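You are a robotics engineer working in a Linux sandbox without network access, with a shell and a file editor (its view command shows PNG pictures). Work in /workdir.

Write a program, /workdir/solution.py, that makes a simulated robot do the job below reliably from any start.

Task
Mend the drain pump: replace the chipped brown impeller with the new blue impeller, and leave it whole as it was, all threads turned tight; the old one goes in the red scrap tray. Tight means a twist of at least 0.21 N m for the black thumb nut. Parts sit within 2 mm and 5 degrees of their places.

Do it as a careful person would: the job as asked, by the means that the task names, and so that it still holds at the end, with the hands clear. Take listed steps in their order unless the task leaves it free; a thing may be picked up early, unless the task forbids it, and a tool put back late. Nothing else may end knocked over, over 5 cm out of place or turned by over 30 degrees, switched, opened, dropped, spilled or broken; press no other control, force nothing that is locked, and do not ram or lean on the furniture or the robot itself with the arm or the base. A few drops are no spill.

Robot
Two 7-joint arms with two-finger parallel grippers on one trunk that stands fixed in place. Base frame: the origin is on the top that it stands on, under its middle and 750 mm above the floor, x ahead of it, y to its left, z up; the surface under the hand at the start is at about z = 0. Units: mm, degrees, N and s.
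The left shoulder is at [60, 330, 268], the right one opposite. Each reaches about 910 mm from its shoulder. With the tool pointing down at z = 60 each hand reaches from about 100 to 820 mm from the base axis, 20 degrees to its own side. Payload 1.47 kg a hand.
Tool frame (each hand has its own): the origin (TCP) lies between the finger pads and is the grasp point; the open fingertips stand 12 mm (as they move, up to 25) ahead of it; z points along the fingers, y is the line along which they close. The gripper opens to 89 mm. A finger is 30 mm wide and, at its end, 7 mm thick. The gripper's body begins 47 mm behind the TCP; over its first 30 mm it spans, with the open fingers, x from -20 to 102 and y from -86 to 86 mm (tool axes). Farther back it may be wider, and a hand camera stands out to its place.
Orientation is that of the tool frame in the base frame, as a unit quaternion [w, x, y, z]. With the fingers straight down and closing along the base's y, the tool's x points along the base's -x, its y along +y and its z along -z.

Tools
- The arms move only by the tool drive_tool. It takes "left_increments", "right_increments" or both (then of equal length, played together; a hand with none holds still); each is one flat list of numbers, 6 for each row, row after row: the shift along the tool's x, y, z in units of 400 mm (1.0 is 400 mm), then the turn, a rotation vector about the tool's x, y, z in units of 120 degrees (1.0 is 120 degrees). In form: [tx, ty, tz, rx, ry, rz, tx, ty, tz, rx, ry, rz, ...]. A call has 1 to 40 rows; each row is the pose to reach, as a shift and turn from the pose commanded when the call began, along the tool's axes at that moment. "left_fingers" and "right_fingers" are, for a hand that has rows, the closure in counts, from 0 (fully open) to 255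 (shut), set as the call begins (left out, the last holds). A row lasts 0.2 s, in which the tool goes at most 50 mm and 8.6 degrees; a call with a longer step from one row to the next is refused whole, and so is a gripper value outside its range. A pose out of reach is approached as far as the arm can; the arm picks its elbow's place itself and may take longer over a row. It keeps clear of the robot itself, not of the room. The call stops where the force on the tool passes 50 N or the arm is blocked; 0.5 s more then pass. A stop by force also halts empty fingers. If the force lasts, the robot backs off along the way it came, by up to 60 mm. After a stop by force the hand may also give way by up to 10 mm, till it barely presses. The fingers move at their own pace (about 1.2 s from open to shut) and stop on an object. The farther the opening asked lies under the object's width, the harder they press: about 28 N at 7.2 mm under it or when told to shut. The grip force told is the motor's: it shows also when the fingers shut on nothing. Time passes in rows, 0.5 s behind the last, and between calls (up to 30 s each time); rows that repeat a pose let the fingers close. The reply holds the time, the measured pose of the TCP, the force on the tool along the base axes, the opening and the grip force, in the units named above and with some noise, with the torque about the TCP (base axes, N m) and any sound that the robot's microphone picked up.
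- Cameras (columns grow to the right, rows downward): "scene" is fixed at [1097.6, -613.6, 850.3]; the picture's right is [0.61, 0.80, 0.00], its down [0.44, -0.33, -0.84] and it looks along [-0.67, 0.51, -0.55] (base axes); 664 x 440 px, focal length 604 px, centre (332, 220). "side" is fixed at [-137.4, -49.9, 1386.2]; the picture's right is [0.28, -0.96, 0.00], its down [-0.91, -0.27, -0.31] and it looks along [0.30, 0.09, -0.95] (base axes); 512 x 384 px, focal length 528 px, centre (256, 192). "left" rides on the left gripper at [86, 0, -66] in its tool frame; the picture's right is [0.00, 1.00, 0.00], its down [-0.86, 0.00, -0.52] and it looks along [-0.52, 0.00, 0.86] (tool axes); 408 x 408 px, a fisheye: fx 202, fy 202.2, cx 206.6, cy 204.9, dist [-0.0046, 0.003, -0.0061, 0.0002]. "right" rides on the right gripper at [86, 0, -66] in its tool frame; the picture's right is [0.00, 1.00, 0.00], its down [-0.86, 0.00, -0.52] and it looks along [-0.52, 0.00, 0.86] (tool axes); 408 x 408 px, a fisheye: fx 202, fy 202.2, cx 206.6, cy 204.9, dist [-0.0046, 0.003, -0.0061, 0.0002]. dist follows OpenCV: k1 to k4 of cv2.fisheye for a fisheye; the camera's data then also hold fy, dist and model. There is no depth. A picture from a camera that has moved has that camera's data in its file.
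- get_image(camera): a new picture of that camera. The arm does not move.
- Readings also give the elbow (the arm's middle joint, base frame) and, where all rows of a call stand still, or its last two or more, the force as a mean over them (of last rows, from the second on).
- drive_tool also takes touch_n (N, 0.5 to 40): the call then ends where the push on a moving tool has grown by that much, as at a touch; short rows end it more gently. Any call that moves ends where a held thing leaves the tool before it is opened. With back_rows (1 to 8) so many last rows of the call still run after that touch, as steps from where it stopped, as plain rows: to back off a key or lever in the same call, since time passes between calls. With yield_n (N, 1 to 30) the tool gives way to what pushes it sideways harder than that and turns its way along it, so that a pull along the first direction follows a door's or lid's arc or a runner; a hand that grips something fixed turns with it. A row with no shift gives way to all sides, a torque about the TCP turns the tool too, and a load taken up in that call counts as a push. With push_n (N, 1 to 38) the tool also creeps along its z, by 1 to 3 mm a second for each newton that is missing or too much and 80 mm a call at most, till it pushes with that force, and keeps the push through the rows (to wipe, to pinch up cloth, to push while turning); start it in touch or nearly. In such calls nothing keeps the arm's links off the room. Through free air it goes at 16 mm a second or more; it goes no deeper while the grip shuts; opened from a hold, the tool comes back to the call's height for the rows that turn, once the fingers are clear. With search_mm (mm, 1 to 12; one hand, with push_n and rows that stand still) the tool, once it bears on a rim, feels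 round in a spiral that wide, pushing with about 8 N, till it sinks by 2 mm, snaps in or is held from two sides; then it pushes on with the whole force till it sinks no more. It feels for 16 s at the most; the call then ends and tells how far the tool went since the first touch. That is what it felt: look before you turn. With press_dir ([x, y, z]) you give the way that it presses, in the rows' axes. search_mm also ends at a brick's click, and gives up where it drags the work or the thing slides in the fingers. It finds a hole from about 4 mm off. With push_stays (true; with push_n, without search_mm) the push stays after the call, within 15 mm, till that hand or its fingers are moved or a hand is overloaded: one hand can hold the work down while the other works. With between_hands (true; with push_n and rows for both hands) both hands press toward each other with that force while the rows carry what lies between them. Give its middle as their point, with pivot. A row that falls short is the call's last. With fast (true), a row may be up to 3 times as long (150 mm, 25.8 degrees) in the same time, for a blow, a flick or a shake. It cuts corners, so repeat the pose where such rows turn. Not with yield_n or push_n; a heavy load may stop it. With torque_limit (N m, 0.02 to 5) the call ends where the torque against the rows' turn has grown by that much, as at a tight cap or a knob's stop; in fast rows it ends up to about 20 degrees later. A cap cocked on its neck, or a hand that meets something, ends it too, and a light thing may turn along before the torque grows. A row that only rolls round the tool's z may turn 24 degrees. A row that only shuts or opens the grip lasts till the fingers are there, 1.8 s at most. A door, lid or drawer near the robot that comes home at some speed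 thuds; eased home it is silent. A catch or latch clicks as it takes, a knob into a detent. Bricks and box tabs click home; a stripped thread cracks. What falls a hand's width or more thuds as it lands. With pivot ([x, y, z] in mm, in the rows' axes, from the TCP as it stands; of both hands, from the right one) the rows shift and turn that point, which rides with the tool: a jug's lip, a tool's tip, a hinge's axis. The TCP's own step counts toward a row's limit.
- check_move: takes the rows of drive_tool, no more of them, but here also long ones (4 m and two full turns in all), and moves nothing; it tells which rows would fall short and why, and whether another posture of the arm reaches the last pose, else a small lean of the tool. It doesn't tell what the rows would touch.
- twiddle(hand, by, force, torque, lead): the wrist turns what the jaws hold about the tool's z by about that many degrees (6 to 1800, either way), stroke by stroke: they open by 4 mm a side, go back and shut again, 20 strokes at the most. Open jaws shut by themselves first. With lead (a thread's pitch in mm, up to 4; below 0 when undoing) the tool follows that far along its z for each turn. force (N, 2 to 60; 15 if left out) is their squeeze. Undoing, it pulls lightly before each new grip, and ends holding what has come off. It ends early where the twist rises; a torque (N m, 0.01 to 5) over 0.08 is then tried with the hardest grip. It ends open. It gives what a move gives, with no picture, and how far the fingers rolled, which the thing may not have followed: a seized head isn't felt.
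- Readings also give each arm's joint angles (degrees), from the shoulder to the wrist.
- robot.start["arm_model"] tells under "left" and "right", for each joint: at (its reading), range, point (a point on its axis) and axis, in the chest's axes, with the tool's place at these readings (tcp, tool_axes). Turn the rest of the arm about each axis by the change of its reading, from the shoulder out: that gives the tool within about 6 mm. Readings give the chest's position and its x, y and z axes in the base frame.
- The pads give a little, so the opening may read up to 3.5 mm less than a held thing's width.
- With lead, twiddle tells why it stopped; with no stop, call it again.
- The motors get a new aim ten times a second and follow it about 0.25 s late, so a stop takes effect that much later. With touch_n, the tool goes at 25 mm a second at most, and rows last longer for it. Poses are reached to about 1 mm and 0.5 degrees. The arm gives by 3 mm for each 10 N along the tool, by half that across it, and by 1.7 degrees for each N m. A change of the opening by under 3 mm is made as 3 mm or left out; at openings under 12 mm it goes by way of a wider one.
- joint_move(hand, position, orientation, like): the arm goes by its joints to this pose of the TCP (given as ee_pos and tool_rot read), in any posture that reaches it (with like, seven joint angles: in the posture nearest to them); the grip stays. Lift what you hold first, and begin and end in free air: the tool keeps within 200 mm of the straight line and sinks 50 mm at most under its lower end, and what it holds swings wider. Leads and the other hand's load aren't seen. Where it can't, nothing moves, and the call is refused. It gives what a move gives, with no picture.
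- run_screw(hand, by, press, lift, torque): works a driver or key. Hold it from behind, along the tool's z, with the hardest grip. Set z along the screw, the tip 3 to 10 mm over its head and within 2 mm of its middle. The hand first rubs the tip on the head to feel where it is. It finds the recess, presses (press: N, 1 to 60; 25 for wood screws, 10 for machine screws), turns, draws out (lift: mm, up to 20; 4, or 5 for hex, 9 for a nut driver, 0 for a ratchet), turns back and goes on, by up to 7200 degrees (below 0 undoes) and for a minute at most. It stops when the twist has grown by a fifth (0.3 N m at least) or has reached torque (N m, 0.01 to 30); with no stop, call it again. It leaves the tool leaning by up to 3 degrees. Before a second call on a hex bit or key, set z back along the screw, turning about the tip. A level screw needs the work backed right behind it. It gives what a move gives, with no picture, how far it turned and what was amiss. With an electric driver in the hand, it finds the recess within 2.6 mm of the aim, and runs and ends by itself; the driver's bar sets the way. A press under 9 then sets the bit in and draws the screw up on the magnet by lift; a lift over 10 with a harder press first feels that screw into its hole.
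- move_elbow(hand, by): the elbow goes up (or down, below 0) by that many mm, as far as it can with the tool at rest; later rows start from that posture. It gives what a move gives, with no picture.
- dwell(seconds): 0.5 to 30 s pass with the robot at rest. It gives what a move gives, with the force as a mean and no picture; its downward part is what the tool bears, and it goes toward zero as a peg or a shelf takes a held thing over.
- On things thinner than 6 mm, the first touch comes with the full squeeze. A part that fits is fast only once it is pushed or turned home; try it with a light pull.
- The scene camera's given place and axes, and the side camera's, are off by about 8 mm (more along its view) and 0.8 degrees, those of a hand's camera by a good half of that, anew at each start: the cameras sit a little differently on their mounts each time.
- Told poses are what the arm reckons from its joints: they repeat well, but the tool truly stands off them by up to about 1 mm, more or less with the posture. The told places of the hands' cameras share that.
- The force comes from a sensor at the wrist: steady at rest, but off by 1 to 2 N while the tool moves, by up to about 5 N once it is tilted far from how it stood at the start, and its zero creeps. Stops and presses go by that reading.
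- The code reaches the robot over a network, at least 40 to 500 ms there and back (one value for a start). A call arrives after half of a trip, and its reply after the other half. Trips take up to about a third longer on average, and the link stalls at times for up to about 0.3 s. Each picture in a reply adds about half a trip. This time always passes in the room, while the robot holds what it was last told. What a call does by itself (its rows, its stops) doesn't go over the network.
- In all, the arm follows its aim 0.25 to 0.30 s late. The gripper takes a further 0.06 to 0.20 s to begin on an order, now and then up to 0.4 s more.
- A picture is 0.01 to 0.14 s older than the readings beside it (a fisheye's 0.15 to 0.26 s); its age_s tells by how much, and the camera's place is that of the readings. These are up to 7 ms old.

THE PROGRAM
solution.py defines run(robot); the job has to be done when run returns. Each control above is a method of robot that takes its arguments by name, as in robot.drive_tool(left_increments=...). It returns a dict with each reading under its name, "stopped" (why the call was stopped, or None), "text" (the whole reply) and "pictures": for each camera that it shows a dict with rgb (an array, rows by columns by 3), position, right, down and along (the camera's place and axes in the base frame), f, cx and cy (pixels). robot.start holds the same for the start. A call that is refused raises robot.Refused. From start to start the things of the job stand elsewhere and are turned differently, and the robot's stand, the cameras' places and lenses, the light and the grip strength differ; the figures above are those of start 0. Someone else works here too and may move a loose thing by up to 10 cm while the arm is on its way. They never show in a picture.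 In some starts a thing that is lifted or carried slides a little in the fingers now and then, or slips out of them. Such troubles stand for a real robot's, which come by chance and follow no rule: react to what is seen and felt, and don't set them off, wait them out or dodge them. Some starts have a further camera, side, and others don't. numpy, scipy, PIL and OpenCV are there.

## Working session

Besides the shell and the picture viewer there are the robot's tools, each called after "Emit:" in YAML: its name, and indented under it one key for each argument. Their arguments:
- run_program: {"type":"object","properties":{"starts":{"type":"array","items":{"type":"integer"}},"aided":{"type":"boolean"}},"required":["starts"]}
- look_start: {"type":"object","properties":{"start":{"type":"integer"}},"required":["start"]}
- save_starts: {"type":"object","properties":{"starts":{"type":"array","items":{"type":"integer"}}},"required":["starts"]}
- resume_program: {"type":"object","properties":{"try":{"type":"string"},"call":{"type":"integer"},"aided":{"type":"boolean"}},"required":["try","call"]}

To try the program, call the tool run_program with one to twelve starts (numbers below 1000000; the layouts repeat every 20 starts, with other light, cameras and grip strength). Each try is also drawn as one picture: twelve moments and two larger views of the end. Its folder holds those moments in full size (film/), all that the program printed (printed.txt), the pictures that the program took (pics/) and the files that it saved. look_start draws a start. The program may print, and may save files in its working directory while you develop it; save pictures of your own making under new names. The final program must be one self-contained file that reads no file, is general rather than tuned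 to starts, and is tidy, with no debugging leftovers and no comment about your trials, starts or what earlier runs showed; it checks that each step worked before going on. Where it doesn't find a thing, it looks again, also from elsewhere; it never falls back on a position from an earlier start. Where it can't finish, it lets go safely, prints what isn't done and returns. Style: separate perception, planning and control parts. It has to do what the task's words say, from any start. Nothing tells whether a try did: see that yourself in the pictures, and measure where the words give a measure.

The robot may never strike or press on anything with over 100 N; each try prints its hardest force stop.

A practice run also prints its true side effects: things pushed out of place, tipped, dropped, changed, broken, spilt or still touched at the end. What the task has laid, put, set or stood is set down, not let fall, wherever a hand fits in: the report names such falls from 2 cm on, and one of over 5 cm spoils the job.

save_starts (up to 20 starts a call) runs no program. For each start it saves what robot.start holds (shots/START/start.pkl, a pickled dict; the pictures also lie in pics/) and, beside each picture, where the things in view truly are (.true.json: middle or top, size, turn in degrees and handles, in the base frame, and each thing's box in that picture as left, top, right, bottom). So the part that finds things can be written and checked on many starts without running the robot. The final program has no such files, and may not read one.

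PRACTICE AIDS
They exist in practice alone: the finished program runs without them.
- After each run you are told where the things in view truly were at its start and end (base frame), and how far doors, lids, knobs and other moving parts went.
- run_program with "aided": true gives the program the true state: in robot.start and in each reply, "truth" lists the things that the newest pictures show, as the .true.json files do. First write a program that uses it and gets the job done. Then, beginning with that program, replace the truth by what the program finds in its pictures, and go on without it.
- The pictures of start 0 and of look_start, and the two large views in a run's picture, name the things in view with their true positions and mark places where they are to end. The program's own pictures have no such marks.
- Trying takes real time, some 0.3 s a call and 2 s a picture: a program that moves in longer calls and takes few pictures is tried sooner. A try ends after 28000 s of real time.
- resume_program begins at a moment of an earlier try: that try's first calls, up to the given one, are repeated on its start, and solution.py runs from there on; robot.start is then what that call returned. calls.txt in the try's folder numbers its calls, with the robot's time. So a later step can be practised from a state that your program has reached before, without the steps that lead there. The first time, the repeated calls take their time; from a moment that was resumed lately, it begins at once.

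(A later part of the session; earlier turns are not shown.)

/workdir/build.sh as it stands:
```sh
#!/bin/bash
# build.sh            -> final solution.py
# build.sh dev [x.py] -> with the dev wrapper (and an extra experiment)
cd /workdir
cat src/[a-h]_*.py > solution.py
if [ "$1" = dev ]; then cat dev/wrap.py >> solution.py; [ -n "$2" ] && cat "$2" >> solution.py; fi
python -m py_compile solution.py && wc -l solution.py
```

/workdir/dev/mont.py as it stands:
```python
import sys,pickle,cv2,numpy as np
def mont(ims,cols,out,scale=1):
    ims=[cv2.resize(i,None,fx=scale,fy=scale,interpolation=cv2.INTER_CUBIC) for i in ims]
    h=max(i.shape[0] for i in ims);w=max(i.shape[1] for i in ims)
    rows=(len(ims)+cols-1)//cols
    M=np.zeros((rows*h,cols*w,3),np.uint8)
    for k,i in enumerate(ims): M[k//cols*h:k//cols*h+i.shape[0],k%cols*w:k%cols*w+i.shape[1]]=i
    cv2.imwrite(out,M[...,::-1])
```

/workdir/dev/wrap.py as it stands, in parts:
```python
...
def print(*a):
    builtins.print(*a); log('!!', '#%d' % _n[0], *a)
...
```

View /workdir/v/m.png

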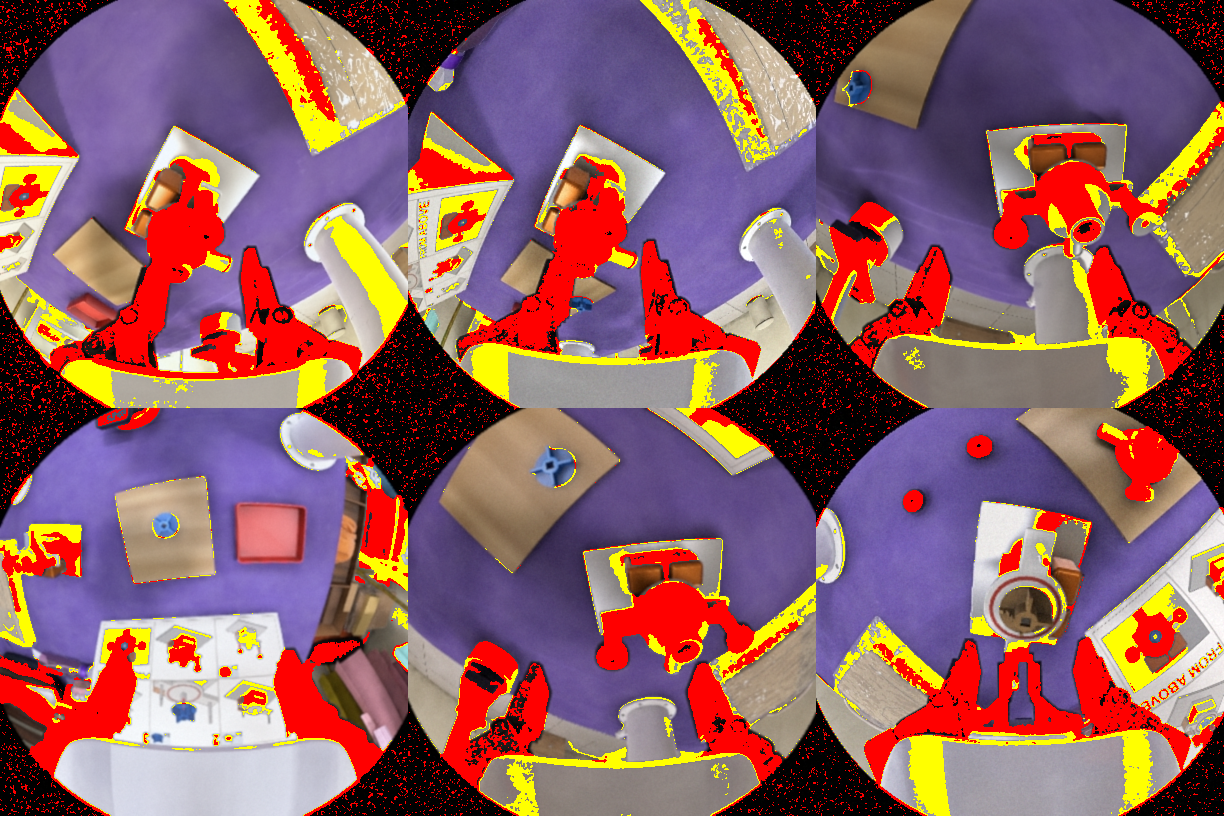

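```bash
cd /workdir; ./build.sh; grep -c "dev wrapper" solution.py; rm -rf src_023; cp -r src src_023
```

```text
2201 solution.py
0
```

Emit:
run_program:
  starts: [123,124,125,126,127,128,129,130,131,132,133,134]

```text
start 123: the program ran to its end; ended at 1169 s after 339 calls; force stops 0; side effects: none; picture: runs/023_start123/film.png
truly, at the start (base frame, mm): pump motor middle [328.0, -230.0, 59.0], turned -144.0 degrees; new blue impeller middle [250.0, 26.0, 18.0], turned 130.0 degrees; pump cover middle [323.0, -217.0, 98.0], turned -144.0 degrees; black thumb nut middle [375.0, -196.0, 114.0], turned -144.0 degrees; black thumb nut middle [286.0, -260.0, 114.0], turned -144.0 degrees; scrap top [262.0, 259.0, 4.0], turned -78.0 degrees; drain pump leaflet middle [564.0, 76.0, 133.0], turned -90.0 degrees; bagged beige trousers middle [352.0, -573.0, 29.0], turned -103.0 degrees; open laundry bag middle [365.0, -577.0, 21.0]; folded sarong middle [353.0, -574.0, 9.0], turned -103.0 degrees; pump parts board middle [246.0, 22.0, 4.0], turned -82.0 degrees; perfume spray bottle middle [629.0, -307.0, 29.0], turned 173.0 degrees; paper slip middle [624.0, -470.0, 1.0], its own corners [[616.0, -428.0, 0.0], [588.0, -493.0, 0.0], [632.0, -512.0, 0.0], [660.0, -448.0, 0.0]], 100% lying open; red scrap tray middle [262.0, 259.0, 15.0], turned -78.0 degrees
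truly, at the end (base frame, mm): pump motor middle [328.0, -230.0, 59.0], turned -144.0 degrees; new blue impeller middle [328.0, -230.0, 82.0], turned 126.0 degrees; pump cover middle [323.0, -217.0, 98.0], turned -144.0 degrees; black thumb nut middle [375.0, -196.0, 114.0], turned -159.0 degrees; black thumb nut middle [286.0, -260.0, 114.0], turned -164.0 degrees; chipped brown impeller middle [262.0, 259.0, 14.0], turned 45.0 degrees; scrap top [262.0, 259.0, 4.0], turned -78.0 degrees; drain pump leaflet middle [564.0, 76.0, 133.0], turned -90.0 degrees; red scrap tray middle [262.0, 259.0, 15.0], turned -78.0 degrees; pump parts board middle [246.0, 22.0, 4.0], turned -82.0 degrees; bagged beige trousers middle [352.0, -573.0, 29.0], turned -103.0 degrees; open laundry bag middle [365.0, -577.0, 21.0]; folded sarong middle [353.0, -574.0, 9.0], turned -103.0 degrees
truly, parts that move: perfume bottle trigger turns from 0 (shut) to 16 (open) degrees: -0 at the start, -0 to -0 on the way, -0 at the end
The pump is mended.

start 124: the program ran to its end; ended at 1696 s after 536 calls; force stops 0; side effects: none; picture: runs/023_start124/film.png
truly, at the start (base frame, mm): pump motor middle [225.0, -263.0, 59.0], turned -98.0 degrees; new blue impeller middle [189.0, -5.0, 18.0], turned 91.0 degrees; pump cover middle [212.0, -258.0, 98.0], turned -98.0 degrees; black thumb nut middle [233.0, -206.0, 114.0], turned -98.0 degrees; black thumb nut middle [218.0, -315.0, 114.0], turned -98.0 degrees; scrap top [261.0, 214.0, 4.0], turned -85.0 degrees; bagged beige trousers middle [352.0, -573.0, 29.0], turned -103.0 degrees; open laundry bag middle [365.0, -577.0, 21.0]; drain pump leaflet middle [552.0, 69.0, 133.0], turned -94.0 degrees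; folded sarong middle [353.0, -574.0, 9.0], turned -103.0 degrees; paper slip middle [624.0, -470.0, 1.0], its own corners [[616.0, -428.0, 0.0], [588.0, -493.0, 0.0], [632.0, -512.0, 0.0], [660.0, -448.0, 0.0]], 100% lying open; perfume spray bottle middle [629.0, -307.0, 29.0], turned 173.0 degrees; pump parts board middle [279.0, 26.0, 4.0], turned -98.0 degrees; folded sweater middle [811.0, -582.0, 129.0], turned -97.0 degrees; perfume bottle trigger middle [662.0, -238.0, 29.0], turned to -0.0 degrees (shut 0.0, open 16.0)
truly, at the end (base frame, mm): pump motor middle [225.0, -263.0, 59.0], turned -97.0 degrees; new blue impeller middle [225.0, -263.0, 82.0], turned 172.0 degrees; pump cover middle [212.0, -259.0, 98.0], turned -97.0 degrees; black thumb nut middle [232.0, -206.0, 114.0], turned -176.0 degrees; black thumb nut middle [218.0, -315.0, 114.0], turned -79.0 degrees; chipped brown impeller middle [262.0, 214.0, 14.0], turned -135.0 degrees; scrap top [261.0, 214.0, 4.0], turned -85.0 degrees; drain pump leaflet middle [552.0, 69.0, 133.0], turned -94.0 degrees; red scrap tray middle [261.0, 214.0, 15.0], turned -85.0 degrees; pump parts board middle [279.0, 26.0, 4.0], turned -98.0 degrees; bagged beige trousers middle [352.0, -573.0, 29.0], turned -103.0 degrees; open laundry bag middle [366.0, -577.0, 21.0]; folded sarong middle [353.0, -574.0, 9.0], turned -103.0 degrees
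truly, parts that move: perfume bottle trigger turns from 0 (shut) to 16 (open) degrees: -0 at the start, -0 to -0 on the way, -0 at the end
Trying to take off the second thumb nut: the thumb nut slipped out of the fingers.
Trying to take off the cover: the left hand didn't get where it should (it fell short).
Trying to fit the blue impeller: the blue impeller slipped out of the fingers.
Trying to fit the blue impeller: the fingers met something on their way down.
Trying to fit the blue impeller: the fingers met something on their way down.
Trying to fit the blue impeller: the fingers met something on their way down.
The pump is mended.

start 125: the program ran to its end; ended at 1177 s after 367 calls; force stops 0; side effects: none; picture: runs/023_start125/film.png
truly, at the start (base frame, mm): pump motor middle [246.0, -156.0, 59.0], turned -26.0 degrees; new blue impeller middle [292.0, 130.0, 18.0], turned -112.0 degrees; pump cover middle [238.0, -167.0, 98.0], turned -26.0 degrees; black thumb nut middle [194.0, -131.0, 114.0], turned -26.0 degrees; black thumb nut middle [293.0, -179.0, 114.0], turned -26.0 degrees; chipped brown impeller middle [246.0, -156.0, 82.0], turned -26.0 degrees; scrap top [317.0, 304.0, 4.0], turned -107.0 degrees; pump parts board middle [348.0, 104.0, 4.0], turned -85.0 degrees; drain pump leaflet middle [597.0, 123.0, 133.0], turned -94.0 degrees
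truly, at the end (base frame, mm): pump motor middle [238.0, -161.0, 59.0], turned -29.0 degrees; new blue impeller middle [238.0, -161.0, 82.0], turned 151.0 degrees; pump cover middle [229.0, -172.0, 98.0], turned -29.0 degrees; black thumb nut middle [187.0, -133.0, 114.0], turned -106.0 degrees; black thumb nut middle [283.0, -186.0, 114.0], turned -65.0 degrees; chipped brown impeller middle [317.0, 304.0, 14.0], turned -150.0 degrees; scrap top [317.0, 304.0, 4.0], turned -107.0 degrees; pump parts board middle [348.0, 104.0, 4.0], turned -85.0 degrees; drain pump leaflet middle [597.0, 123.0, 133.0], turned -94.0 degrees; red scrap tray middle [317.0, 304.0, 15.0], turned -107.0 degrees; bagged beige trousers middle [402.0, -523.0, 29.0], turned -103.0 degrees; open laundry bag middle [415.0, -527.0, 21.0]; folded sarong middle [403.0, -524.0, 9.0], turned -103.0 degrees
truly, parts that move: perfume bottle trigger turns from 0 (shut) to 16 (open) degrees: -0 at the start, -0 to -0 on the way, -0 at the end
The pump is mended.

start 126: the program ran to its end; ended at 1151 s after 341 calls; force stops 0; side effects: none; picture: runs/023_start126/film.png
truly, at the start (base frame, mm): pump motor middle [223.0, -248.0, 59.0], turned -73.0 degrees; new blue impeller middle [325.0, -33.0, 18.0], turned 151.0 degrees; pump cover middle [209.0, -249.0, 98.0], turned -73.0 degrees; black thumb nut middle [206.0, -193.0, 114.0], turned -73.0 degrees; black thumb nut middle [238.0, -298.0, 114.0], turned -73.0 degrees; scrap top [264.0, 251.0, 4.0], turned -91.0 degrees; drain pump leaflet middle [541.0, 107.0, 133.0], turned -93.0 degrees; bagged beige trousers middle [352.0, -573.0, 29.0], turned -103.0 degrees; open laundry bag middle [365.0, -577.0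, 21.0]; folded sarong middle [353.0, -574.0, 9.0], turned -103.0 degrees; pump parts board middle [301.0, 29.0, 4.0], turned -100.0 degrees; paper slip middle [624.0, -470.0, 1.0], its own corners [[616.0, -429.0, 0.0], [588.0, -493.0, 0.0], [632.0, -512.0, 0.0], [660.0, -448.0, 0.0]], 100% lying open; perfume spray bottle middle [629.0, -307.0, 29.0], turned 173.0 degrees; folded sweater middle [811.0, -583.0, 129.0], turned -97.0 degrees; perfume bottle trigger middle [662.0, -238.0, 29.0], turned to -0.0 degrees (shut 0.0, open 16.0); folded shirt middle [820.0, -558.0, 101.0], turned -92.0 degrees
truly, at the end (base frame, mm): pump motor middle [223.0, -248.0, 59.0], turned -73.0 degrees; new blue impeller middle [223.0, -248.0, 82.0], turned 17.0 degrees; pump cover middle [209.0, -249.0, 98.0], turned -73.0 degrees; black thumb nut middle [206.0, -192.0, 114.0], turned -137.0 degrees; black thumb nut middle [238.0, -298.0, 114.0], turned 179.0 degrees; chipped brown impeller middle [264.0, 250.0, 14.0], turned -125.0 degrees; scrap top [264.0, 251.0, 4.0], turned -91.0 degrees; drain pump leaflet middle [541.0, 107.0, 133.0], turned -93.0 degrees; pump parts board middle [301.0, 29.0, 4.0], turned -100.0 degrees; red scrap tray middle [264.0, 251.0, 15.0], turned -91.0 degrees; bagged beige trousers middle [352.0, -573.0, 29.0], turned -103.0 degrees; open laundry bag middle [365.0, -577.0, 21.0]; folded sarong middle [353.0, -574.0, 9.0], turned -103.0 degrees
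truly, parts that move: perfume bottle trigger turns from 0 (shut) to 16 (open) degrees: -0 at the start, -0 to -0 on the way, -0 at the end
The pump is mended.

start 127: the program ran to its end; ended at 1227 s after 327 calls; force stops 0; side effects: none; picture: runs/023_start127/film.png
truly, at the start (base frame, mm): pump motor middle [179.0, -165.0, 59.0], turned -89.0 degrees; new blue impeller middle [200.0, 4.0, 18.0], turned 159.0 degrees; pump cover middle [166.0, -163.0, 98.0], turned -89.0 degrees; black thumb nut middle [178.0, -107.0, 114.0], turned -89.0 degrees; black thumb nut middle [180.0, -217.0, 114.0], turned -89.0 degrees; chipped brown impeller middle [179.0, -165.0, 82.0], turned -89.0 degrees; scrap top [208.0, 242.0, 4.0], turned -95.0 degrees; drain pump leaflet middle [490.0, 93.0, 133.0], turned -88.0 degrees; bagged beige trousers middle [302.0, -573.0, 29.0], turned -103.0 degrees; open laundry bag middle [315.0, -577.0, 21.0]; folded sarong middle [303.0, -574.0, 9.0], turned -103.0 degrees; perfume bottle trigger middle [612.0, -238.0, 29.0], turned to -0.0 degrees (shut 0.0, open 16.0); paper slip middle [574.0, -470.0, 1.0], its own corners [[566.0, -429.0, 0.0], [538.0, -493.0, 0.0], [582.0, -512.0, 0.0], [610.0, -448.0, 0.0]], 100% lying open; perfume spray bottle middle [579.0, -307.0, 29.0], turned 173.0 degrees; pump parts board middle [212.0, 53.0, 4.0], turned -87.0 degrees; folded sweater middle [761.0, -583.0, 129.0], turned -97.0 degrees
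truly, at the end (base frame, mm): pump motor middle [178.0, -164.0, 59.0], turned -90.0 degrees; new blue impeller middle [178.0, -165.0, 82.0], turned 90.0 degrees; pump cover middle [165.0, -162.0, 98.0], turned -90.0 degrees; black thumb nut middle [178.0, -106.0, 114.0], turned -157.0 degrees; black thumb nut middle [178.0, -216.0, 114.0], turned 149.0 degrees; chipped brown impeller middle [228.0, 240.0, 14.0], turned -175.0 degrees; scrap top [208.0, 242.0, 4.0], turned -95.0 degrees; drain pump leaflet middle [490.0, 93.0, 133.0], turned -88.0 degrees; pump parts board middle [212.0, 53.0, 4.0], turned -87.0 degrees; bagged beige trousers middle [302.0, -573.0, 29.0], turned -103.0 degrees; red scrap tray middle [208.0, 242.0, 15.0], turned -95.0 degrees; open laundry bag middle [315.0, -577.0, 21.0]; folded sarong middle [303.0, -574.0, 9.0], turned -103.0 degrees
truly, parts that move: perfume bottle trigger turns from 0 (shut) to 16 (open) degrees: -0 at the start, -0 to -0 on the way, -0 at the end
The pump is mended.

start 128: the program ran to its end; ended at 1481 s after 381 calls; force stops 0; side effects: none; picture: runs/023_start128/film.png
truly, at the start (base frame, mm): pump motor middle [162.0, -151.0, 59.0], turned -141.0 degrees; new blue impeller middle [213.0, 33.0, 18.0], turned 54.0 degrees; pump cover middle [156.0, -139.0, 98.0], turned -141.0 degrees; black thumb nut middle [207.0, -115.0, 114.0], turned -141.0 degrees; black thumb nut middle [121.0, -184.0, 114.0], turned -141.0 degrees; chipped brown impeller middle [162.0, -151.0, 82.0], turned -141.0 degrees; scrap top [217.0, 294.0, 4.0], turned -87.0 degrees; drain pump leaflet middle [504.0, 97.0, 133.0], turned -88.0 degrees; bagged beige trousers middle [302.0,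 -523.0, 29.0], turned -103.0 degrees; open laundry bag middle [315.0, -527.0, 21.0]; folded sarong middle [303.0, -524.0, 9.0], turned -103.0 degrees; paper slip middle [574.0, -420.0, 1.0], its own corners [[566.0, -378.0, 0.0], [538.0, -443.0, 0.0], [582.0, -462.0, 0.0], [610.0, -398.0, 0.0]], 100% lying open; perfume spray bottle middle [579.0, -257.0, 29.0], turned 173.0 degrees; perfume bottle trigger middle [612.0, -188.0, 29.0], turned to -0.0 degrees (shut 0.0, open 16.0); folded sweater middle [761.0, -532.0, 129.0], turned -97.0 degrees; pump parts board middle [235.0, 107.0, 4.0], turned -87.0 degrees
truly, at the end (base frame, mm): pump motor middle [161.0, -150.0, 59.0], turned -141.0 degrees; new blue impeller middle [161.0, -150.0, 82.0], turned 129.0 degrees; pump cover middle [155.0, -138.0, 98.0], turned -141.0 degrees; black thumb nut middle [206.0, -113.0, 114.0], turned 147.0 degrees; black thumb nut middle [121.0, -182.0, 114.0], turned -90.0 degrees; chipped brown impeller middle [236.0, 294.0, 14.0], turned 0.0 degrees; scrap top [217.0, 294.0, 4.0], turned -87.0 degrees; drain pump leaflet middle [504.0, 97.0, 133.0], turned -88.0 degrees; pump parts board middle [235.0, 107.0, 4.0], turned -87.0 degrees; red scrap tray middle [217.0, 294.0, 15.0], turned -87.0 degrees; bagged beige trousers middle [302.0, -523.0, 29.0], turned -103.0 degrees; open laundry bag middle [315.0, -527.0, 21.0]; folded sarong middle [303.0, -524.0, 9.0], turned -103.0 degrees
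truly, parts that move: perfume bottle trigger turns from 0 (shut) to 16 (open) degrees: -0 at the start, -0 to -0 on the way, -0 at the end
Trying to screw on the second thumb nut: the thumb nut no longer lies where it was seen.
The pump is mended.

start 129: the program ran to its end; ended at 1145 s after 334 calls; force stops 0; side effects: none; picture: runs/023_start129/film.png
truly, at the start (base frame, mm): pump motor middle [337.0, -180.0, 59.0], turned -121.0 degrees; new blue impeller middle [293.0, 85.0, 18.0], turned -156.0 degrees; pump cover middle [327.0, -171.0, 98.0], turned -121.0 degrees; black thumb nut middle [367.0, -130.0, 114.0], turned -121.0 degrees; black thumb nut middle [310.0, -225.0, 114.0], turned -121.0 degrees; scrap top [298.0, 274.0, 4.0], turned -79.0 degrees; bagged beige trousers middle [402.0, -523.0, 29.0], turned -103.0 degrees; open laundry bag middle [415.0, -527.0, 21.0]; folded sarong middle [403.0, -524.0, 9.0], turned -103.0 degrees; drain pump leaflet middle [609.0, 92.0, 133.0], turned -88.0 degrees; pump parts board middle [335.0, 83.0, 4.0], turned -87.0 degrees; perfume spray bottle middle [679.0, -257.0, 29.0], turned 173.0 degrees; red scrap tray middle [298.0, 274.0, 15.0], turned -79.0 degrees; paper slip middle [674.0, -420.0, 1.0], its own corners [[666.0, -378.0, 0.0], [638.0, -443.0, 0.0], [682.0, -462.0, 0.0], [710.0, -398.0, 0.0]], 100% lying open
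truly, at the end (base frame, mm): pump motor middle [335.0, -179.0, 59.0], turned -122.0 degrees; new blue impeller middle [335.0, -179.0, 82.0], turned -122.0 degrees; pump cover middle [325.0, -170.0, 98.0], turned -122.0 degrees; black thumb nut middle [366.0, -130.0, 114.0], turned -171.0 degrees; black thumb nut middle [307.0, -223.0, 114.0], turned 157.0 degrees; chipped brown impeller middle [299.0, 273.0, 14.0], turned -135.0 degrees; scrap top [298.0, 274.0, 4.0], turned -79.0 degrees; pump parts board middle [335.0, 83.0, 4.0], turned -87.0 degrees; red scrap tray middle [298.0, 274.0, 15.0], turned -79.0 degrees; drain pump leaflet middle [609.0, 92.0, 133.0], turned -88.0 degrees; bagged beige trousers middle [402.0, -523.0, 29.0], turned -103.0 degrees; open laundry bag middle [415.0, -527.0, 21.0]; folded sarong middle [403.0, -524.0, 9.0], turned -103.0 degrees
truly, parts that move: perfume bottle trigger turns from 0 (shut) to 16 (open) degrees: -0 at the start, -0 to -0 on the way, -0 at the end
The pump is mended.

start 130: the program ran to its end; ended at 1176 s after 338 calls; force stops 0; side effects: none; picture: runs/023_start130/film.png
truly, at the start (base frame, mm): pump motor middle [334.0, -239.0, 59.0], turned -103.0 degrees; new blue impeller middle [258.0, 16.0, 18.0], turned -13.0 degrees; pump cover middle [322.0, -233.0, 98.0], turned -103.0 degrees; black thumb nut middle [347.0, -182.0, 114.0], turned -103.0 degrees; black thumb nut middle [323.0, -290.0, 114.0], turned -103.0 degrees; scrap top [249.0, 243.0, 4.0], turned -96.0 degrees; drain pump leaflet middle [544.0, 58.0, 133.0], turned -84.0 degrees; pump parts board middle [261.0, 49.0, 4.0], turned -86.0 degrees; bagged beige trousers middle [352.0, -573.0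, 29.0], turned -103.0 degrees; open laundry bag middle [365.0, -577.0, 21.0]; folded sarong middle [353.0, -574.0, 9.0], turned -103.0 degrees; perfume bottle trigger middle [662.0, -238.0, 29.0], turned to -0.0 degrees (shut 0.0, open 16.0); perfume spray bottle middle [629.0, -307.0, 29.0], turned 173.0 degrees; paper slip middle [624.0, -470.0, 1.0], its own corners [[616.0, -428.0, 0.0], [588.0, -493.0, 0.0], [632.0, -512.0, 0.0], [660.0, -448.0, 0.0]], 100% lying open
truly, at the end (base frame, mm): pump motor middle [326.0, -237.0, 59.0], turned -104.0 degrees; new blue impeller middle [326.0, -238.0, 82.0], turned 75.0 degrees; pump cover middle [314.0, -232.0, 98.0], turned -104.0 degrees; black thumb nut middle [340.0, -181.0, 114.0], turned -140.0 degrees; black thumb nut middle [313.0, -288.0, 114.0], turned -40.0 degrees; chipped brown impeller middle [269.0, 241.0, 14.0], turned -180.0 degrees; scrap top [249.0, 243.0, 4.0], turned -96.0 degrees; drain pump leaflet middle [544.0, 58.0, 133.0], turned -84.0 degrees; pump parts board middle [261.0, 49.0, 4.0], turned -86.0 degrees; red scrap tray middle [249.0, 243.0, 15.0], turned -96.0 degrees; bagged beige trousers middle [352.0, -573.0, 29.0], turned -103.0 degrees; open laundry bag middle [365.0, -577.0, 21.0]; folded sarong middle [353.0, -574.0, 9.0], turned -103.0 degrees
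truly, parts that move: perfume bottle trigger turns from 0 (shut) to 16 (open) degrees: -0 at the start, -0 to -0 on the way, -0 at the end
The pump is mended.

start 131: the program ran to its end; ended at 1131 s after 323 calls; force stops 0; side effects: none; picture: runs/023_start131/film.png
truly, at the start (base frame, mm): pump motor middle [276.0, -202.0, 59.0], turned -110.0 degrees; new blue impeller middle [247.0, 9.0, 18.0], turned 132.0 degrees; pump cover middle [265.0, -195.0, 98.0], turned -110.0 degrees; black thumb nut middle [296.0, -148.0, 114.0], turned -110.0 degrees; black thumb nut middle [259.0, -251.0, 114.0], turned -110.0 degrees; scrap top [302.0, 269.0, 4.0], turned -90.0 degrees; drain pump leaflet middle [590.0, 98.0, 133.0], turned -90.0 degrees; bagged beige trousers middle [402.0, -523.0, 29.0], turned -103.0 degrees; open laundry bag middle [415.0, -527.0, 21.0]; folded sarong middle [403.0, -524.0, 9.0], turned -103.0 degrees; pump parts board middle [342.0, 87.0, 4.0], turned -91.0 degrees; red scrap tray middle [302.0, 269.0, 15.0], turned -90.0 degrees; perfume spray bottle middle [679.0, -257.0, 29.0], turned 173.0 degrees; paper slip middle [674.0, -420.0, 1.0], its own corners [[666.0, -379.0, 0.0], [638.0, -443.0, 0.0], [682.0, -462.0, 0.0], [710.0, -398.0, 0.0]], 100% lying open
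truly, at the end (base frame, mm): pump motor middle [276.0, -202.0, 59.0], turned -110.0 degrees; new blue impeller middle [276.0, -203.0, 82.0], turned 160.0 degrees; pump cover middle [265.0, -195.0, 98.0], turned -110.0 degrees; black thumb nut middle [296.0, -148.0, 114.0], turned -140.0 degrees; black thumb nut middle [259.0, -251.0, 114.0], turned -47.0 degrees; chipped brown impeller middle [301.0, 265.0, 14.0], turned -135.0 degrees; scrap top [302.0, 269.0, 4.0], turned -90.0 degrees; pump parts board middle [342.0, 87.0, 4.0], turned -91.0 degrees; red scrap tray middle [302.0, 269.0, 15.0], turned -90.0 degrees; drain pump leaflet middle [590.0, 98.0, 133.0], turned -90.0 degrees; bagged beige trousers middle [402.0, -523.0, 29.0], turned -103.0 degrees; open laundry bag middle [415.0, -527.0, 21.0]; folded sarong middle [403.0, -524.0, 9.0], turned -103.0 degrees
truly, parts that move: perfume bottle trigger turns from 0 (shut) to 16 (open) degrees: -0 at the start, -0 to -0 on the way, -0 at the end
The pump is mended.

start 132: the program ran to its end; ended at 1211 s after 336 calls; force stops 0; side effects: none; picture: runs/023_start132/film.png
truly, at the start (base frame, mm): pump motor middle [283.0, -192.0, 59.0], turned -76.0 degrees; new blue impeller middle [203.0, -29.0, 18.0], turned -66.0 degrees; pump cover middle [269.0, -193.0, 98.0], turned -76.0 degrees; black thumb nut middle [269.0, -136.0, 114.0], turned -75.0 degrees; black thumb nut middle [296.0, -243.0, 114.0], turned -75.0 degrees; scrap top [245.0, 230.0, 4.0], turned -98.0 degrees; drain pump leaflet middle [543.0, 64.0, 133.0], turned -93.0 degrees; bagged beige trousers middle [352.0, -573.0, 29.0], turned -103.0 degrees; open laundry bag middle [365.0, -577.0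, 21.0]; folded sarong middle [353.0, -574.0, 9.0], turned -103.0 degrees; pump parts board middle [293.0, 30.0, 4.0], turned -101.0 degrees
truly, at the end (base frame, mm): pump motor middle [283.0, -192.0, 59.0], turned -76.0 degrees; new blue impeller middle [283.0, -192.0, 82.0], turned -165.0 degrees; pump cover middle [269.0, -193.0, 98.0], turned -75.0 degrees; black thumb nut middle [268.0, -136.0, 114.0], turned -67.0 degrees; black thumb nut middle [296.0, -242.0, 114.0], turned -172.0 degrees; chipped brown impeller middle [246.0, 230.0, 14.0], turned -139.0 degrees; scrap top [245.0, 230.0, 4.0], turned -98.0 degrees; drain pump leaflet middle [543.0, 64.0, 133.0], turned -93.0 degrees; red scrap tray middle [245.0, 230.0, 15.0], turned -98.0 degrees; pump parts board middle [293.0, 30.0, 4.0], turned -101.0 degrees; bagged beige trousers middle [352.0, -573.0, 29.0], turned -103.0 degrees; open laundry bag middle [365.0, -577.0, 21.0]; folded sarong middle [353.0, -574.0, 9.0], turned -103.0 degrees
truly, parts that move: perfume bottle trigger turns from 0 (shut) to 16 (open) degrees: -0 at the start, -0 to -0 on the way, -0 at the end
The pump is mended.

start 133: the program ran to its end; ended at 1228 s after 358 calls; force stops 0; side effects: none; picture: runs/023_start133/film.png
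truly, at the start (base frame, mm): pump motor middle [238.0, -147.0, 59.0], turned -142.0 degrees; new blue impeller middle [237.0, 77.0, 18.0], turned 108.0 degrees; pump cover middle [232.0, -135.0, 98.0], turned -142.0 degrees; black thumb nut middle [283.0, -112.0, 114.0], turned -142.0 degrees; black thumb nut middle [197.0, -180.0, 114.0], turned -142.0 degrees; scrap top [259.0, 293.0, 4.0], turned -90.0 degrees; drain pump leaflet middle [553.0, 115.0, 133.0], turned -93.0 degrees; bagged beige trousers middle [352.0, -523.0, 29.0], turned -103.0 degrees; open laundry bag middle [365.0, -527.0, 21.0]; folded sarong middle [353.0, -524.0, 9.0], turned -103.0 degrees; perfume spray bottle middle [629.0, -257.0, 29.0], turned 173.0 degrees; paper slip middle [624.0, -420.0, 1.0], its own corners [[616.0, -379.0, 0.0], [588.0, -443.0, 0.0], [632.0, -462.0, 0.0], [660.0, -398.0, 0.0]], 100% lying open; perfume bottle trigger middle [662.0, -188.0, 29.0], turned to -0.0 degrees (shut 0.0, open 16.0); pump parts board middle [288.0, 87.0, 4.0], turned -78.0 degrees
truly, at the end (base frame, mm): pump motor middle [238.0, -147.0, 59.0], turned -142.0 degrees; new blue impeller middle [238.0, -148.0, 82.0], turned 128.0 degrees; pump cover middle [232.0, -135.0, 98.0], turned -142.0 degrees; black thumb nut middle [283.0, -111.0, 114.0], turned 159.0 degrees; black thumb nut middle [197.0, -179.0, 114.0], turned -106.0 degrees; chipped brown impeller middle [279.0, 293.0, 14.0], turned 0.0 degrees; scrap top [259.0, 293.0, 4.0], turned -90.0 degrees; drain pump leaflet middle [553.0, 115.0, 133.0], turned -93.0 degrees; pump parts board middle [288.0, 87.0, 4.0], turned -78.0 degrees; red scrap tray middle [259.0, 293.0, 15.0], turned -90.0 degrees; bagged beige trousers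 middle [352.0, -523.0, 29.0], turned -103.0 degrees; open laundry bag middle [365.0, -527.0, 21.0]; folded sarong middle [353.0, -524.0, 9.0], turned -103.0 degrees
truly, parts that move: perfume bottle trigger turns from 0 (shut) to 16 (open) degrees: -0 at the start, -0 to -0 on the way, -0 at the end
Trying to fit the blue impeller: the blue impeller no longer lies where it was seen.
The pump is mended.

start 134: the program ran to its end; ended at 1289 s after 341 calls; force stops 0; side effects: none; picture: runs/023_start134/film.png
truly, at the start (base frame, mm): pump motor middle [355.0, -180.0, 59.0], turned -80.0 degrees; new blue impeller middle [227.0, 37.0, 18.0], turned -62.0 degrees; pump cover middle [341.0, -179.0, 98.0], turned -80.0 degrees; black thumb nut middle [345.0, -123.0, 114.0], turned -80.0 degrees; black thumb nut middle [364.0, -231.0, 114.0], turned -80.0 degrees; scrap top [265.0, 230.0, 4.0], turned -71.0 degrees; bagged beige trousers middle [352.0, -573.0, 29.0], turned -103.0 degrees; drain pump leaflet middle [562.0, 71.0, 133.0], turned -91.0 degrees; open laundry bag middle [365.0, -577.0, 21.0]; folded sarong middle [353.0, -574.0, 9.0], turned -103.0 degrees; pump parts board middle [299.0, 32.0, 4.0], turned -93.0 degrees; red scrap tray middle [265.0, 230.0, 15.0], turned -71.0 degrees
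truly, at the end (base frame, mm): pump motor middle [354.0, -180.0, 59.0], turned -80.0 degrees; new blue impeller middle [355.0, -180.0, 82.0], turned 10.0 degrees; pump cover middle [341.0, -179.0, 98.0], turned -80.0 degrees; black thumb nut middle [344.0, -123.0, 114.0], turned -130.0 degrees; black thumb nut middle [363.0, -231.0, 114.0], turned 175.0 degrees; chipped brown impeller middle [265.0, 230.0, 14.0], turned -135.0 degrees; scrap top [265.0, 230.0, 4.0], turned -71.0 degrees; drain pump leaflet middle [562.0, 71.0, 133.0], turned -91.0 degrees; red scrap tray middle [265.0, 230.0, 15.0], turned -71.0 degrees; pump parts board middle [300.0, 32.0, 4.0], turned -93.0 degrees; bagged beige trousers middle [352.0, -573.0, 29.0], turned -103.0 degrees; open laundry bag middle [365.0, -577.0, 21.0]; folded sarong middle [353.0, -574.0, 9.0], turned -103.0 degrees
truly, parts that move: perfume bottle trigger turns from 0 (shut) to 16 (open) degrees: -0 at the start, -0 to -0 on the way, -0 at the end
The pump is mended.
```

```bash
cd /workdir; ls runs/023_start124 runs/023_start124/film; ls runs/023_start124/pics | wc -l; head -c 1500 runs/023_start124/calls.txt; echo; grep -n -i twiddle runs/023_start123/calls.txt | cut -c1-400; cmp solution.py runs/023_start123/solution.py && echo same
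```

```text
runs/023_start124:
calls.txt
film
film.png
pics
printed.txt
solution.py

runs/023_start124/film:
00_0s.png
01_27s.png
02_49s.png
03_79s.png
04_281s.png
05_454s.png
06_600s.png
07_744s.png
08_924s.png
09_1138s.png
10_1418s.png
11_1696s.png
220
1 1.7 s drive_tool
2 6.0 s drive_tool
3 9.3 s drive_tool
4 13.8 s joint_move
5 17.2 s drive_tool
6 17.6 s get_image
7 21.1 s drive_tool
8 21.5 s get_image
9 27.2 s check_move
10 32.1 s drive_tool
11 32.5 s get_image
12 33.0 s check_move
13 33.4 s check_move
14 38.5 s drive_tool
15 39.6 s drive_tool
16 40.0 s get_image
17 40.6 s check_move
18 43.9 s drive_tool
19 44.3 s get_image
20 44.8 s check_move
21 49.0 s drive_tool
22 49.3 s get_image
23 53.7 s check_move
24 57.3 s drive_tool
25 57.8 s get_image
26 60.5 s drive_tool
27 60.9 s get_image
28 61.8 s check_move
29 65.5 s drive_tool
30 65.9 s get_image
31 68.4 s drive_tool
32 68.8 s get_image
33 71.0 s check_move
34 75.6 s drive_tool
35 76.0 s get_image
36 78.8 s drive_tool
37 141.3 s twiddle
38 143.0 s drive_tool
39 143.4 s check_move
40 146.6 s drive_tool
41 147.2 s get_image
42 150.1 s drive_tool
43 212.7 s twiddle
44 214.2 s drive_tool
45 214.7 s check_move
46 217.8 s drive_tool
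47 218.2 s get_image
48 221.2 s drive_tool
49 281.4 s twiddle
50 283.3 s drive_tool
51 284.1 s check_move
52 289.1 s drive_tool
53 292.9 s drive_tool
54 297.1 s drive_tool
55 298.6 s drive_tool
56 300.4 s drive_tool
57 301.0 s check_move
58 303.9 s drive_tool
59 304.3 s get_image
60 306.9 s drive_tool
61 307.3 s get_image
62 308.8 s check_move
63 311.6 s drive_tool
64 311.9 s get_image
65 314.8 s drive_tool
66 379.3 s twiddle
67 380.9 s drive_tool
68 381.4 s check_move
69 386.0 s drive_tool
70 386.3 s get_image
71 389.3 s drive_tool
72 453.9 s twid
36:36 131.0 s twiddle
42:42 202.7 s twiddle
48:48 258.3 s twiddle
65:65 351.4 s twiddle
71:71 424.8 s twiddle
77:77 480.6 s twiddle
257:257 847.3 s twiddle
269:269 930.7 s twiddle
308:308 1041.5 s twiddle
323:323 1133.5 s twiddle
333:333 1159.0 s twiddle
same
```

View /workdir/runs/023_start124/film.png

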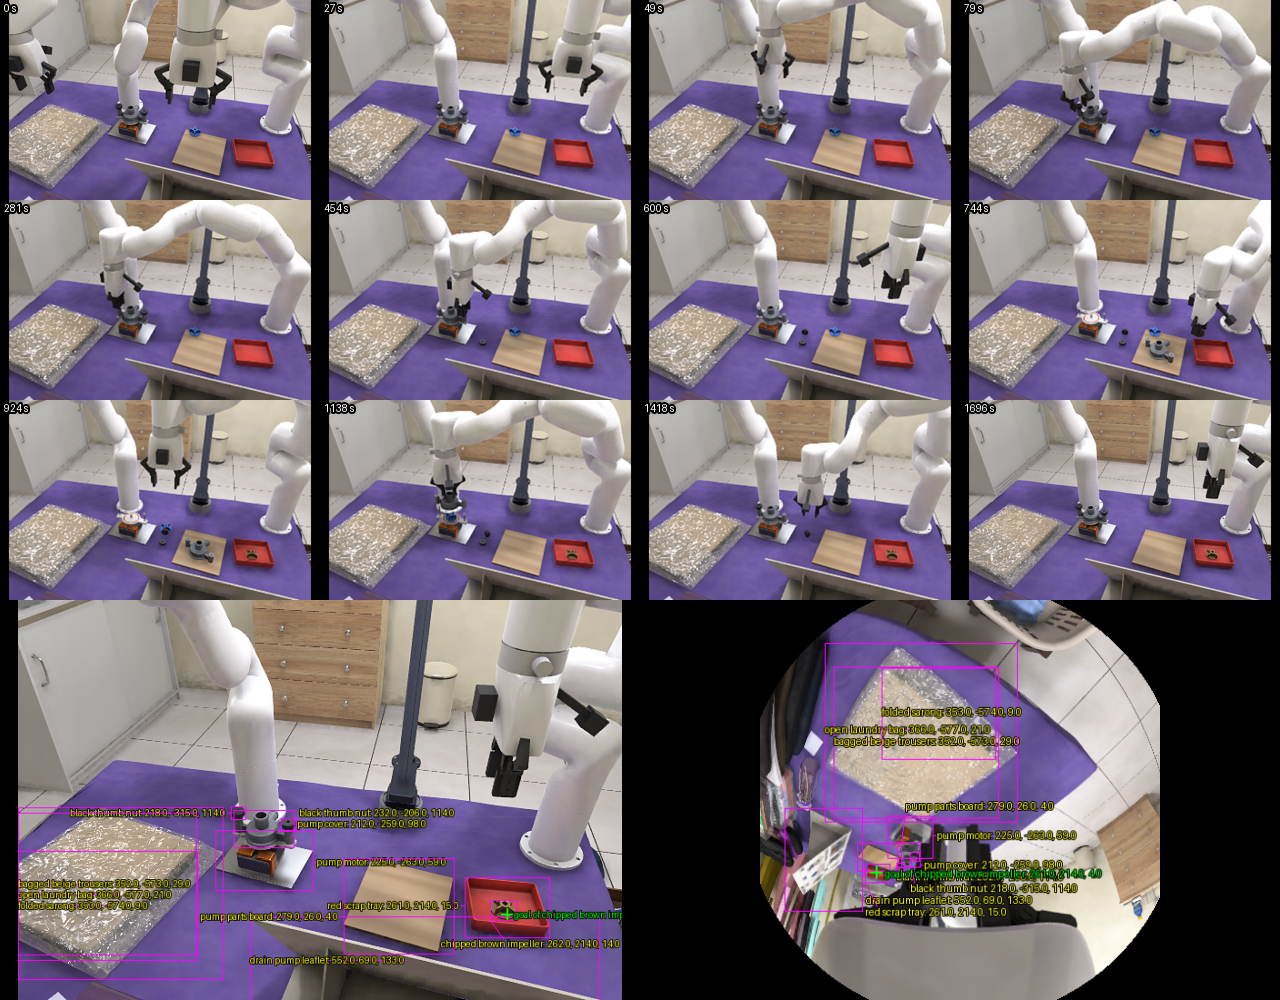

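```bash
cd /workdir/dev; cat > ends.py <<'E'
import sys,glob,cv2,numpy as np
from mont import mont
ims=[]
for d in sorted(glob.glob('/workdir/runs/%s_*'%sys.argv[1])):
    f=sorted(glob.glob(d+'/film/*.png'))[-1]
    im=cv2.imread(f)[...,::-1]; im=np.ascontiguousarray(im[100:400,170:664])
    cv2.putText(im,d.split('start')[1],(5,20),0,0.7,(255,255,0),2); ims.append(im)
mont(ims,3,'/workdir/v/ends.png')
E
python3 ends.py 023; ls ../runs/023_start124/pics | sed -n 1,6p; awk '$2>860 && $2<1140 && $4=="get_image"{printf "%s@%s ",$1,$2}' ../runs/023_start124/calls.txt; echo; awk '$2>480 && $2<660{printf "%s@%s:%s ",$1,$2,substr($4,1,3)}' ../runs/023_start124/calls.txt
```

```text
000_left.json
000_left.png
000_right.json
000_right.png
000_scene.json
000_scene.png
241@880.2 243@884.4 247@895.9 249@898.8 253@907.8 260@925.9 262@929.5 266@941.5 268@944.5 274@955.6 280@974.4 282@978.4 286@990.2 288@993.1 294@1005.0 297@1010.5 307@1032.0 309@1034.9 312@1040.3 315@1045.9 321@1055.8 323@1059.5 330@1072.8 350@1104.8 353@1110.4 355@1113.4 358@1121.6 361@1126.8 367@1138.5 
78@511.9:twi 79@513.8:dri 80@514.6:che 81@518.6:dri 82@521.7:dri 83@526.2:dri 84@527.3:joi 85@532.3:dri 86@535.6:dri 87@536.1:get 88@539.5:dri 89@539.8:get 90@544.0:che 91@548.9:dri 92@551.6:dri 93@552.1:get 94@554.9:dri 95@555.2:get 96@556.2:che 97@556.6:che 98@557.1:che 99@557.6:che 100@558.0:che 101@558.4:che 102@558.8:che 103@559.2:che 104@559.6:che 105@560.1:che 106@560.5:che 107@561.1:che 108@566.1:dri 109@567.4:dri 110@567.7:get 111@569.8:dri 112@572.0:dri 113@572.4:get 114@586.1:che 115@587.8:dri 116@590.0:dri 117@595.3:dri 118@597.2:dri 119@598.8:dri 120@600.4:joi 121@605.4:dri 122@606.8:dri 123@607.2:get 124@610.6:dri 125@611.0:get 126@615.2:che 127@620.2:dri 128@623.7:dri 129@624.2:get 130@625.9:dri 131@627.2:dri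 132@629.7:dri 133@631.4:dri 134@635.2:dri 135@635.9:che 136@641.0:dri 137@644.1:dri 138@648.4:dri 139@650.0:dri 140@651.7:dri 141@652.2:che 142@655.1:dri 143@655.5:get 144@658.1:dri 145@658.5:get 
```

View /workdir/v/ends.png

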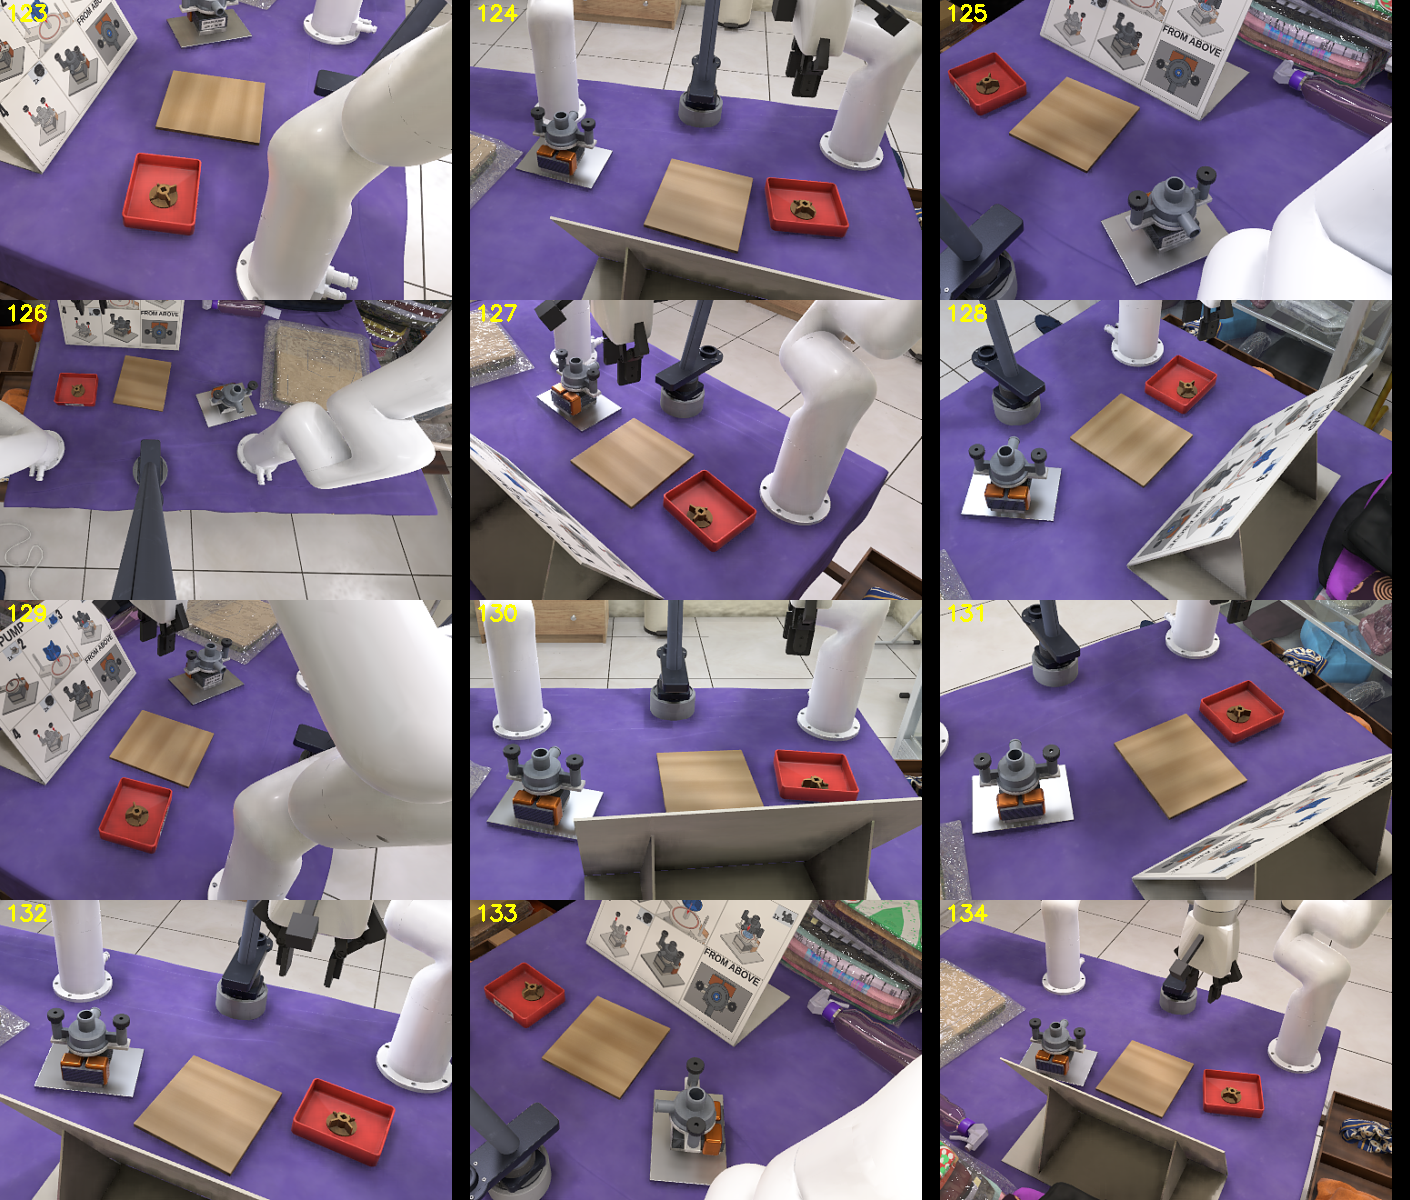

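```bash
cd /workdir/dev; ls ../runs/023_start124/pics | grep png | tr '\n' ' ' | cut -c1-1800; cat > t32.py <<'E'
import glob,cv2,numpy as np
from mont import mont
calls=[l.split() for l in open('/workdir/runs/023_start124/calls.txt')]
gi=[int(c[0]) for c in calls if len(c)>3 and c[3]=='get_image']
fs=sorted(f for f in glob.glob('/workdir/runs/023_start124/pics/*_left.png') if not f.endswith('000_left.png'))
print(len(gi),len(fs))
ims=[]
for n,f in zip(gi,fs):
    if n in (247,249,253,266,268,274,286,288,294,297,307,309,312,315,321,330):
        im=np.ascontiguousarray(cv2.imread(f)[...,::-1][20:320,54:354]); cv2.putText(im,str(n),(5,20),0,0.7,(255,255,0),2); ims.append(im)
mont(ims,4,'/workdir/v/m.png')
E
python3 t32.py
```

```text
000_left.png 000_right.png 000_scene.png 000_side.png 008_left.png 011_left.png 015_left.png 022_left.png 026_left.png 030_left.png 034_left.png 036_left.png 040_left.png 042_left.png 046_left.png 054_left.png 062_left.png 076_left.png 078_left.png 081_left.png 089_left.png 096_left.png 108_left.png 111_left.png 115_left.png 117_left.png 132_left.png 136_left.png 147_left.png 149_left.png 153_left.png 168_left.png 170_left.png 174_left.png 187_left.png 207_left.png 209_left.png 217_left.png 219_left.png 224_left.png 226_left.png 230_left.png 233_left.png 245_left.png 247_left.png 253_left.png 255_left.png 258_left.png 260_left.png 263_left.png 272_left.png 274_left.png 278_left.png 280_left.png 284_left.png 292_left.png 294_left.png 298_left.png 300_left.png 306_left.png 313_left.png 315_left.png 319_left.png 321_left.png 327_left.png 330_left.png 341_left.png 343_left.png 346_left.png 349_left.png 355_left.png 357_left.png 364_left.png 385_left.png 388_left.png 390_left.png 393_left.png 396_left.png 403_left.png 405_left.png 413_left.png 416_left.png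 418_left.png 421_left.png 425_left.png 431_left.png 433_left.png 441_left.png 450_left.png 459_left.png 466_left.png 491_left.png 493_left.png 496_left.png 498_left.png 502_left.png 504_left.png 507_left.png 511_left.png 521_left.png 523_left.png 526_left.png 530_left.png 535_left.png 537_left.png 545_left.png 560_left.png 568_left.png 571_left.png 577_left.png 
106 106
```

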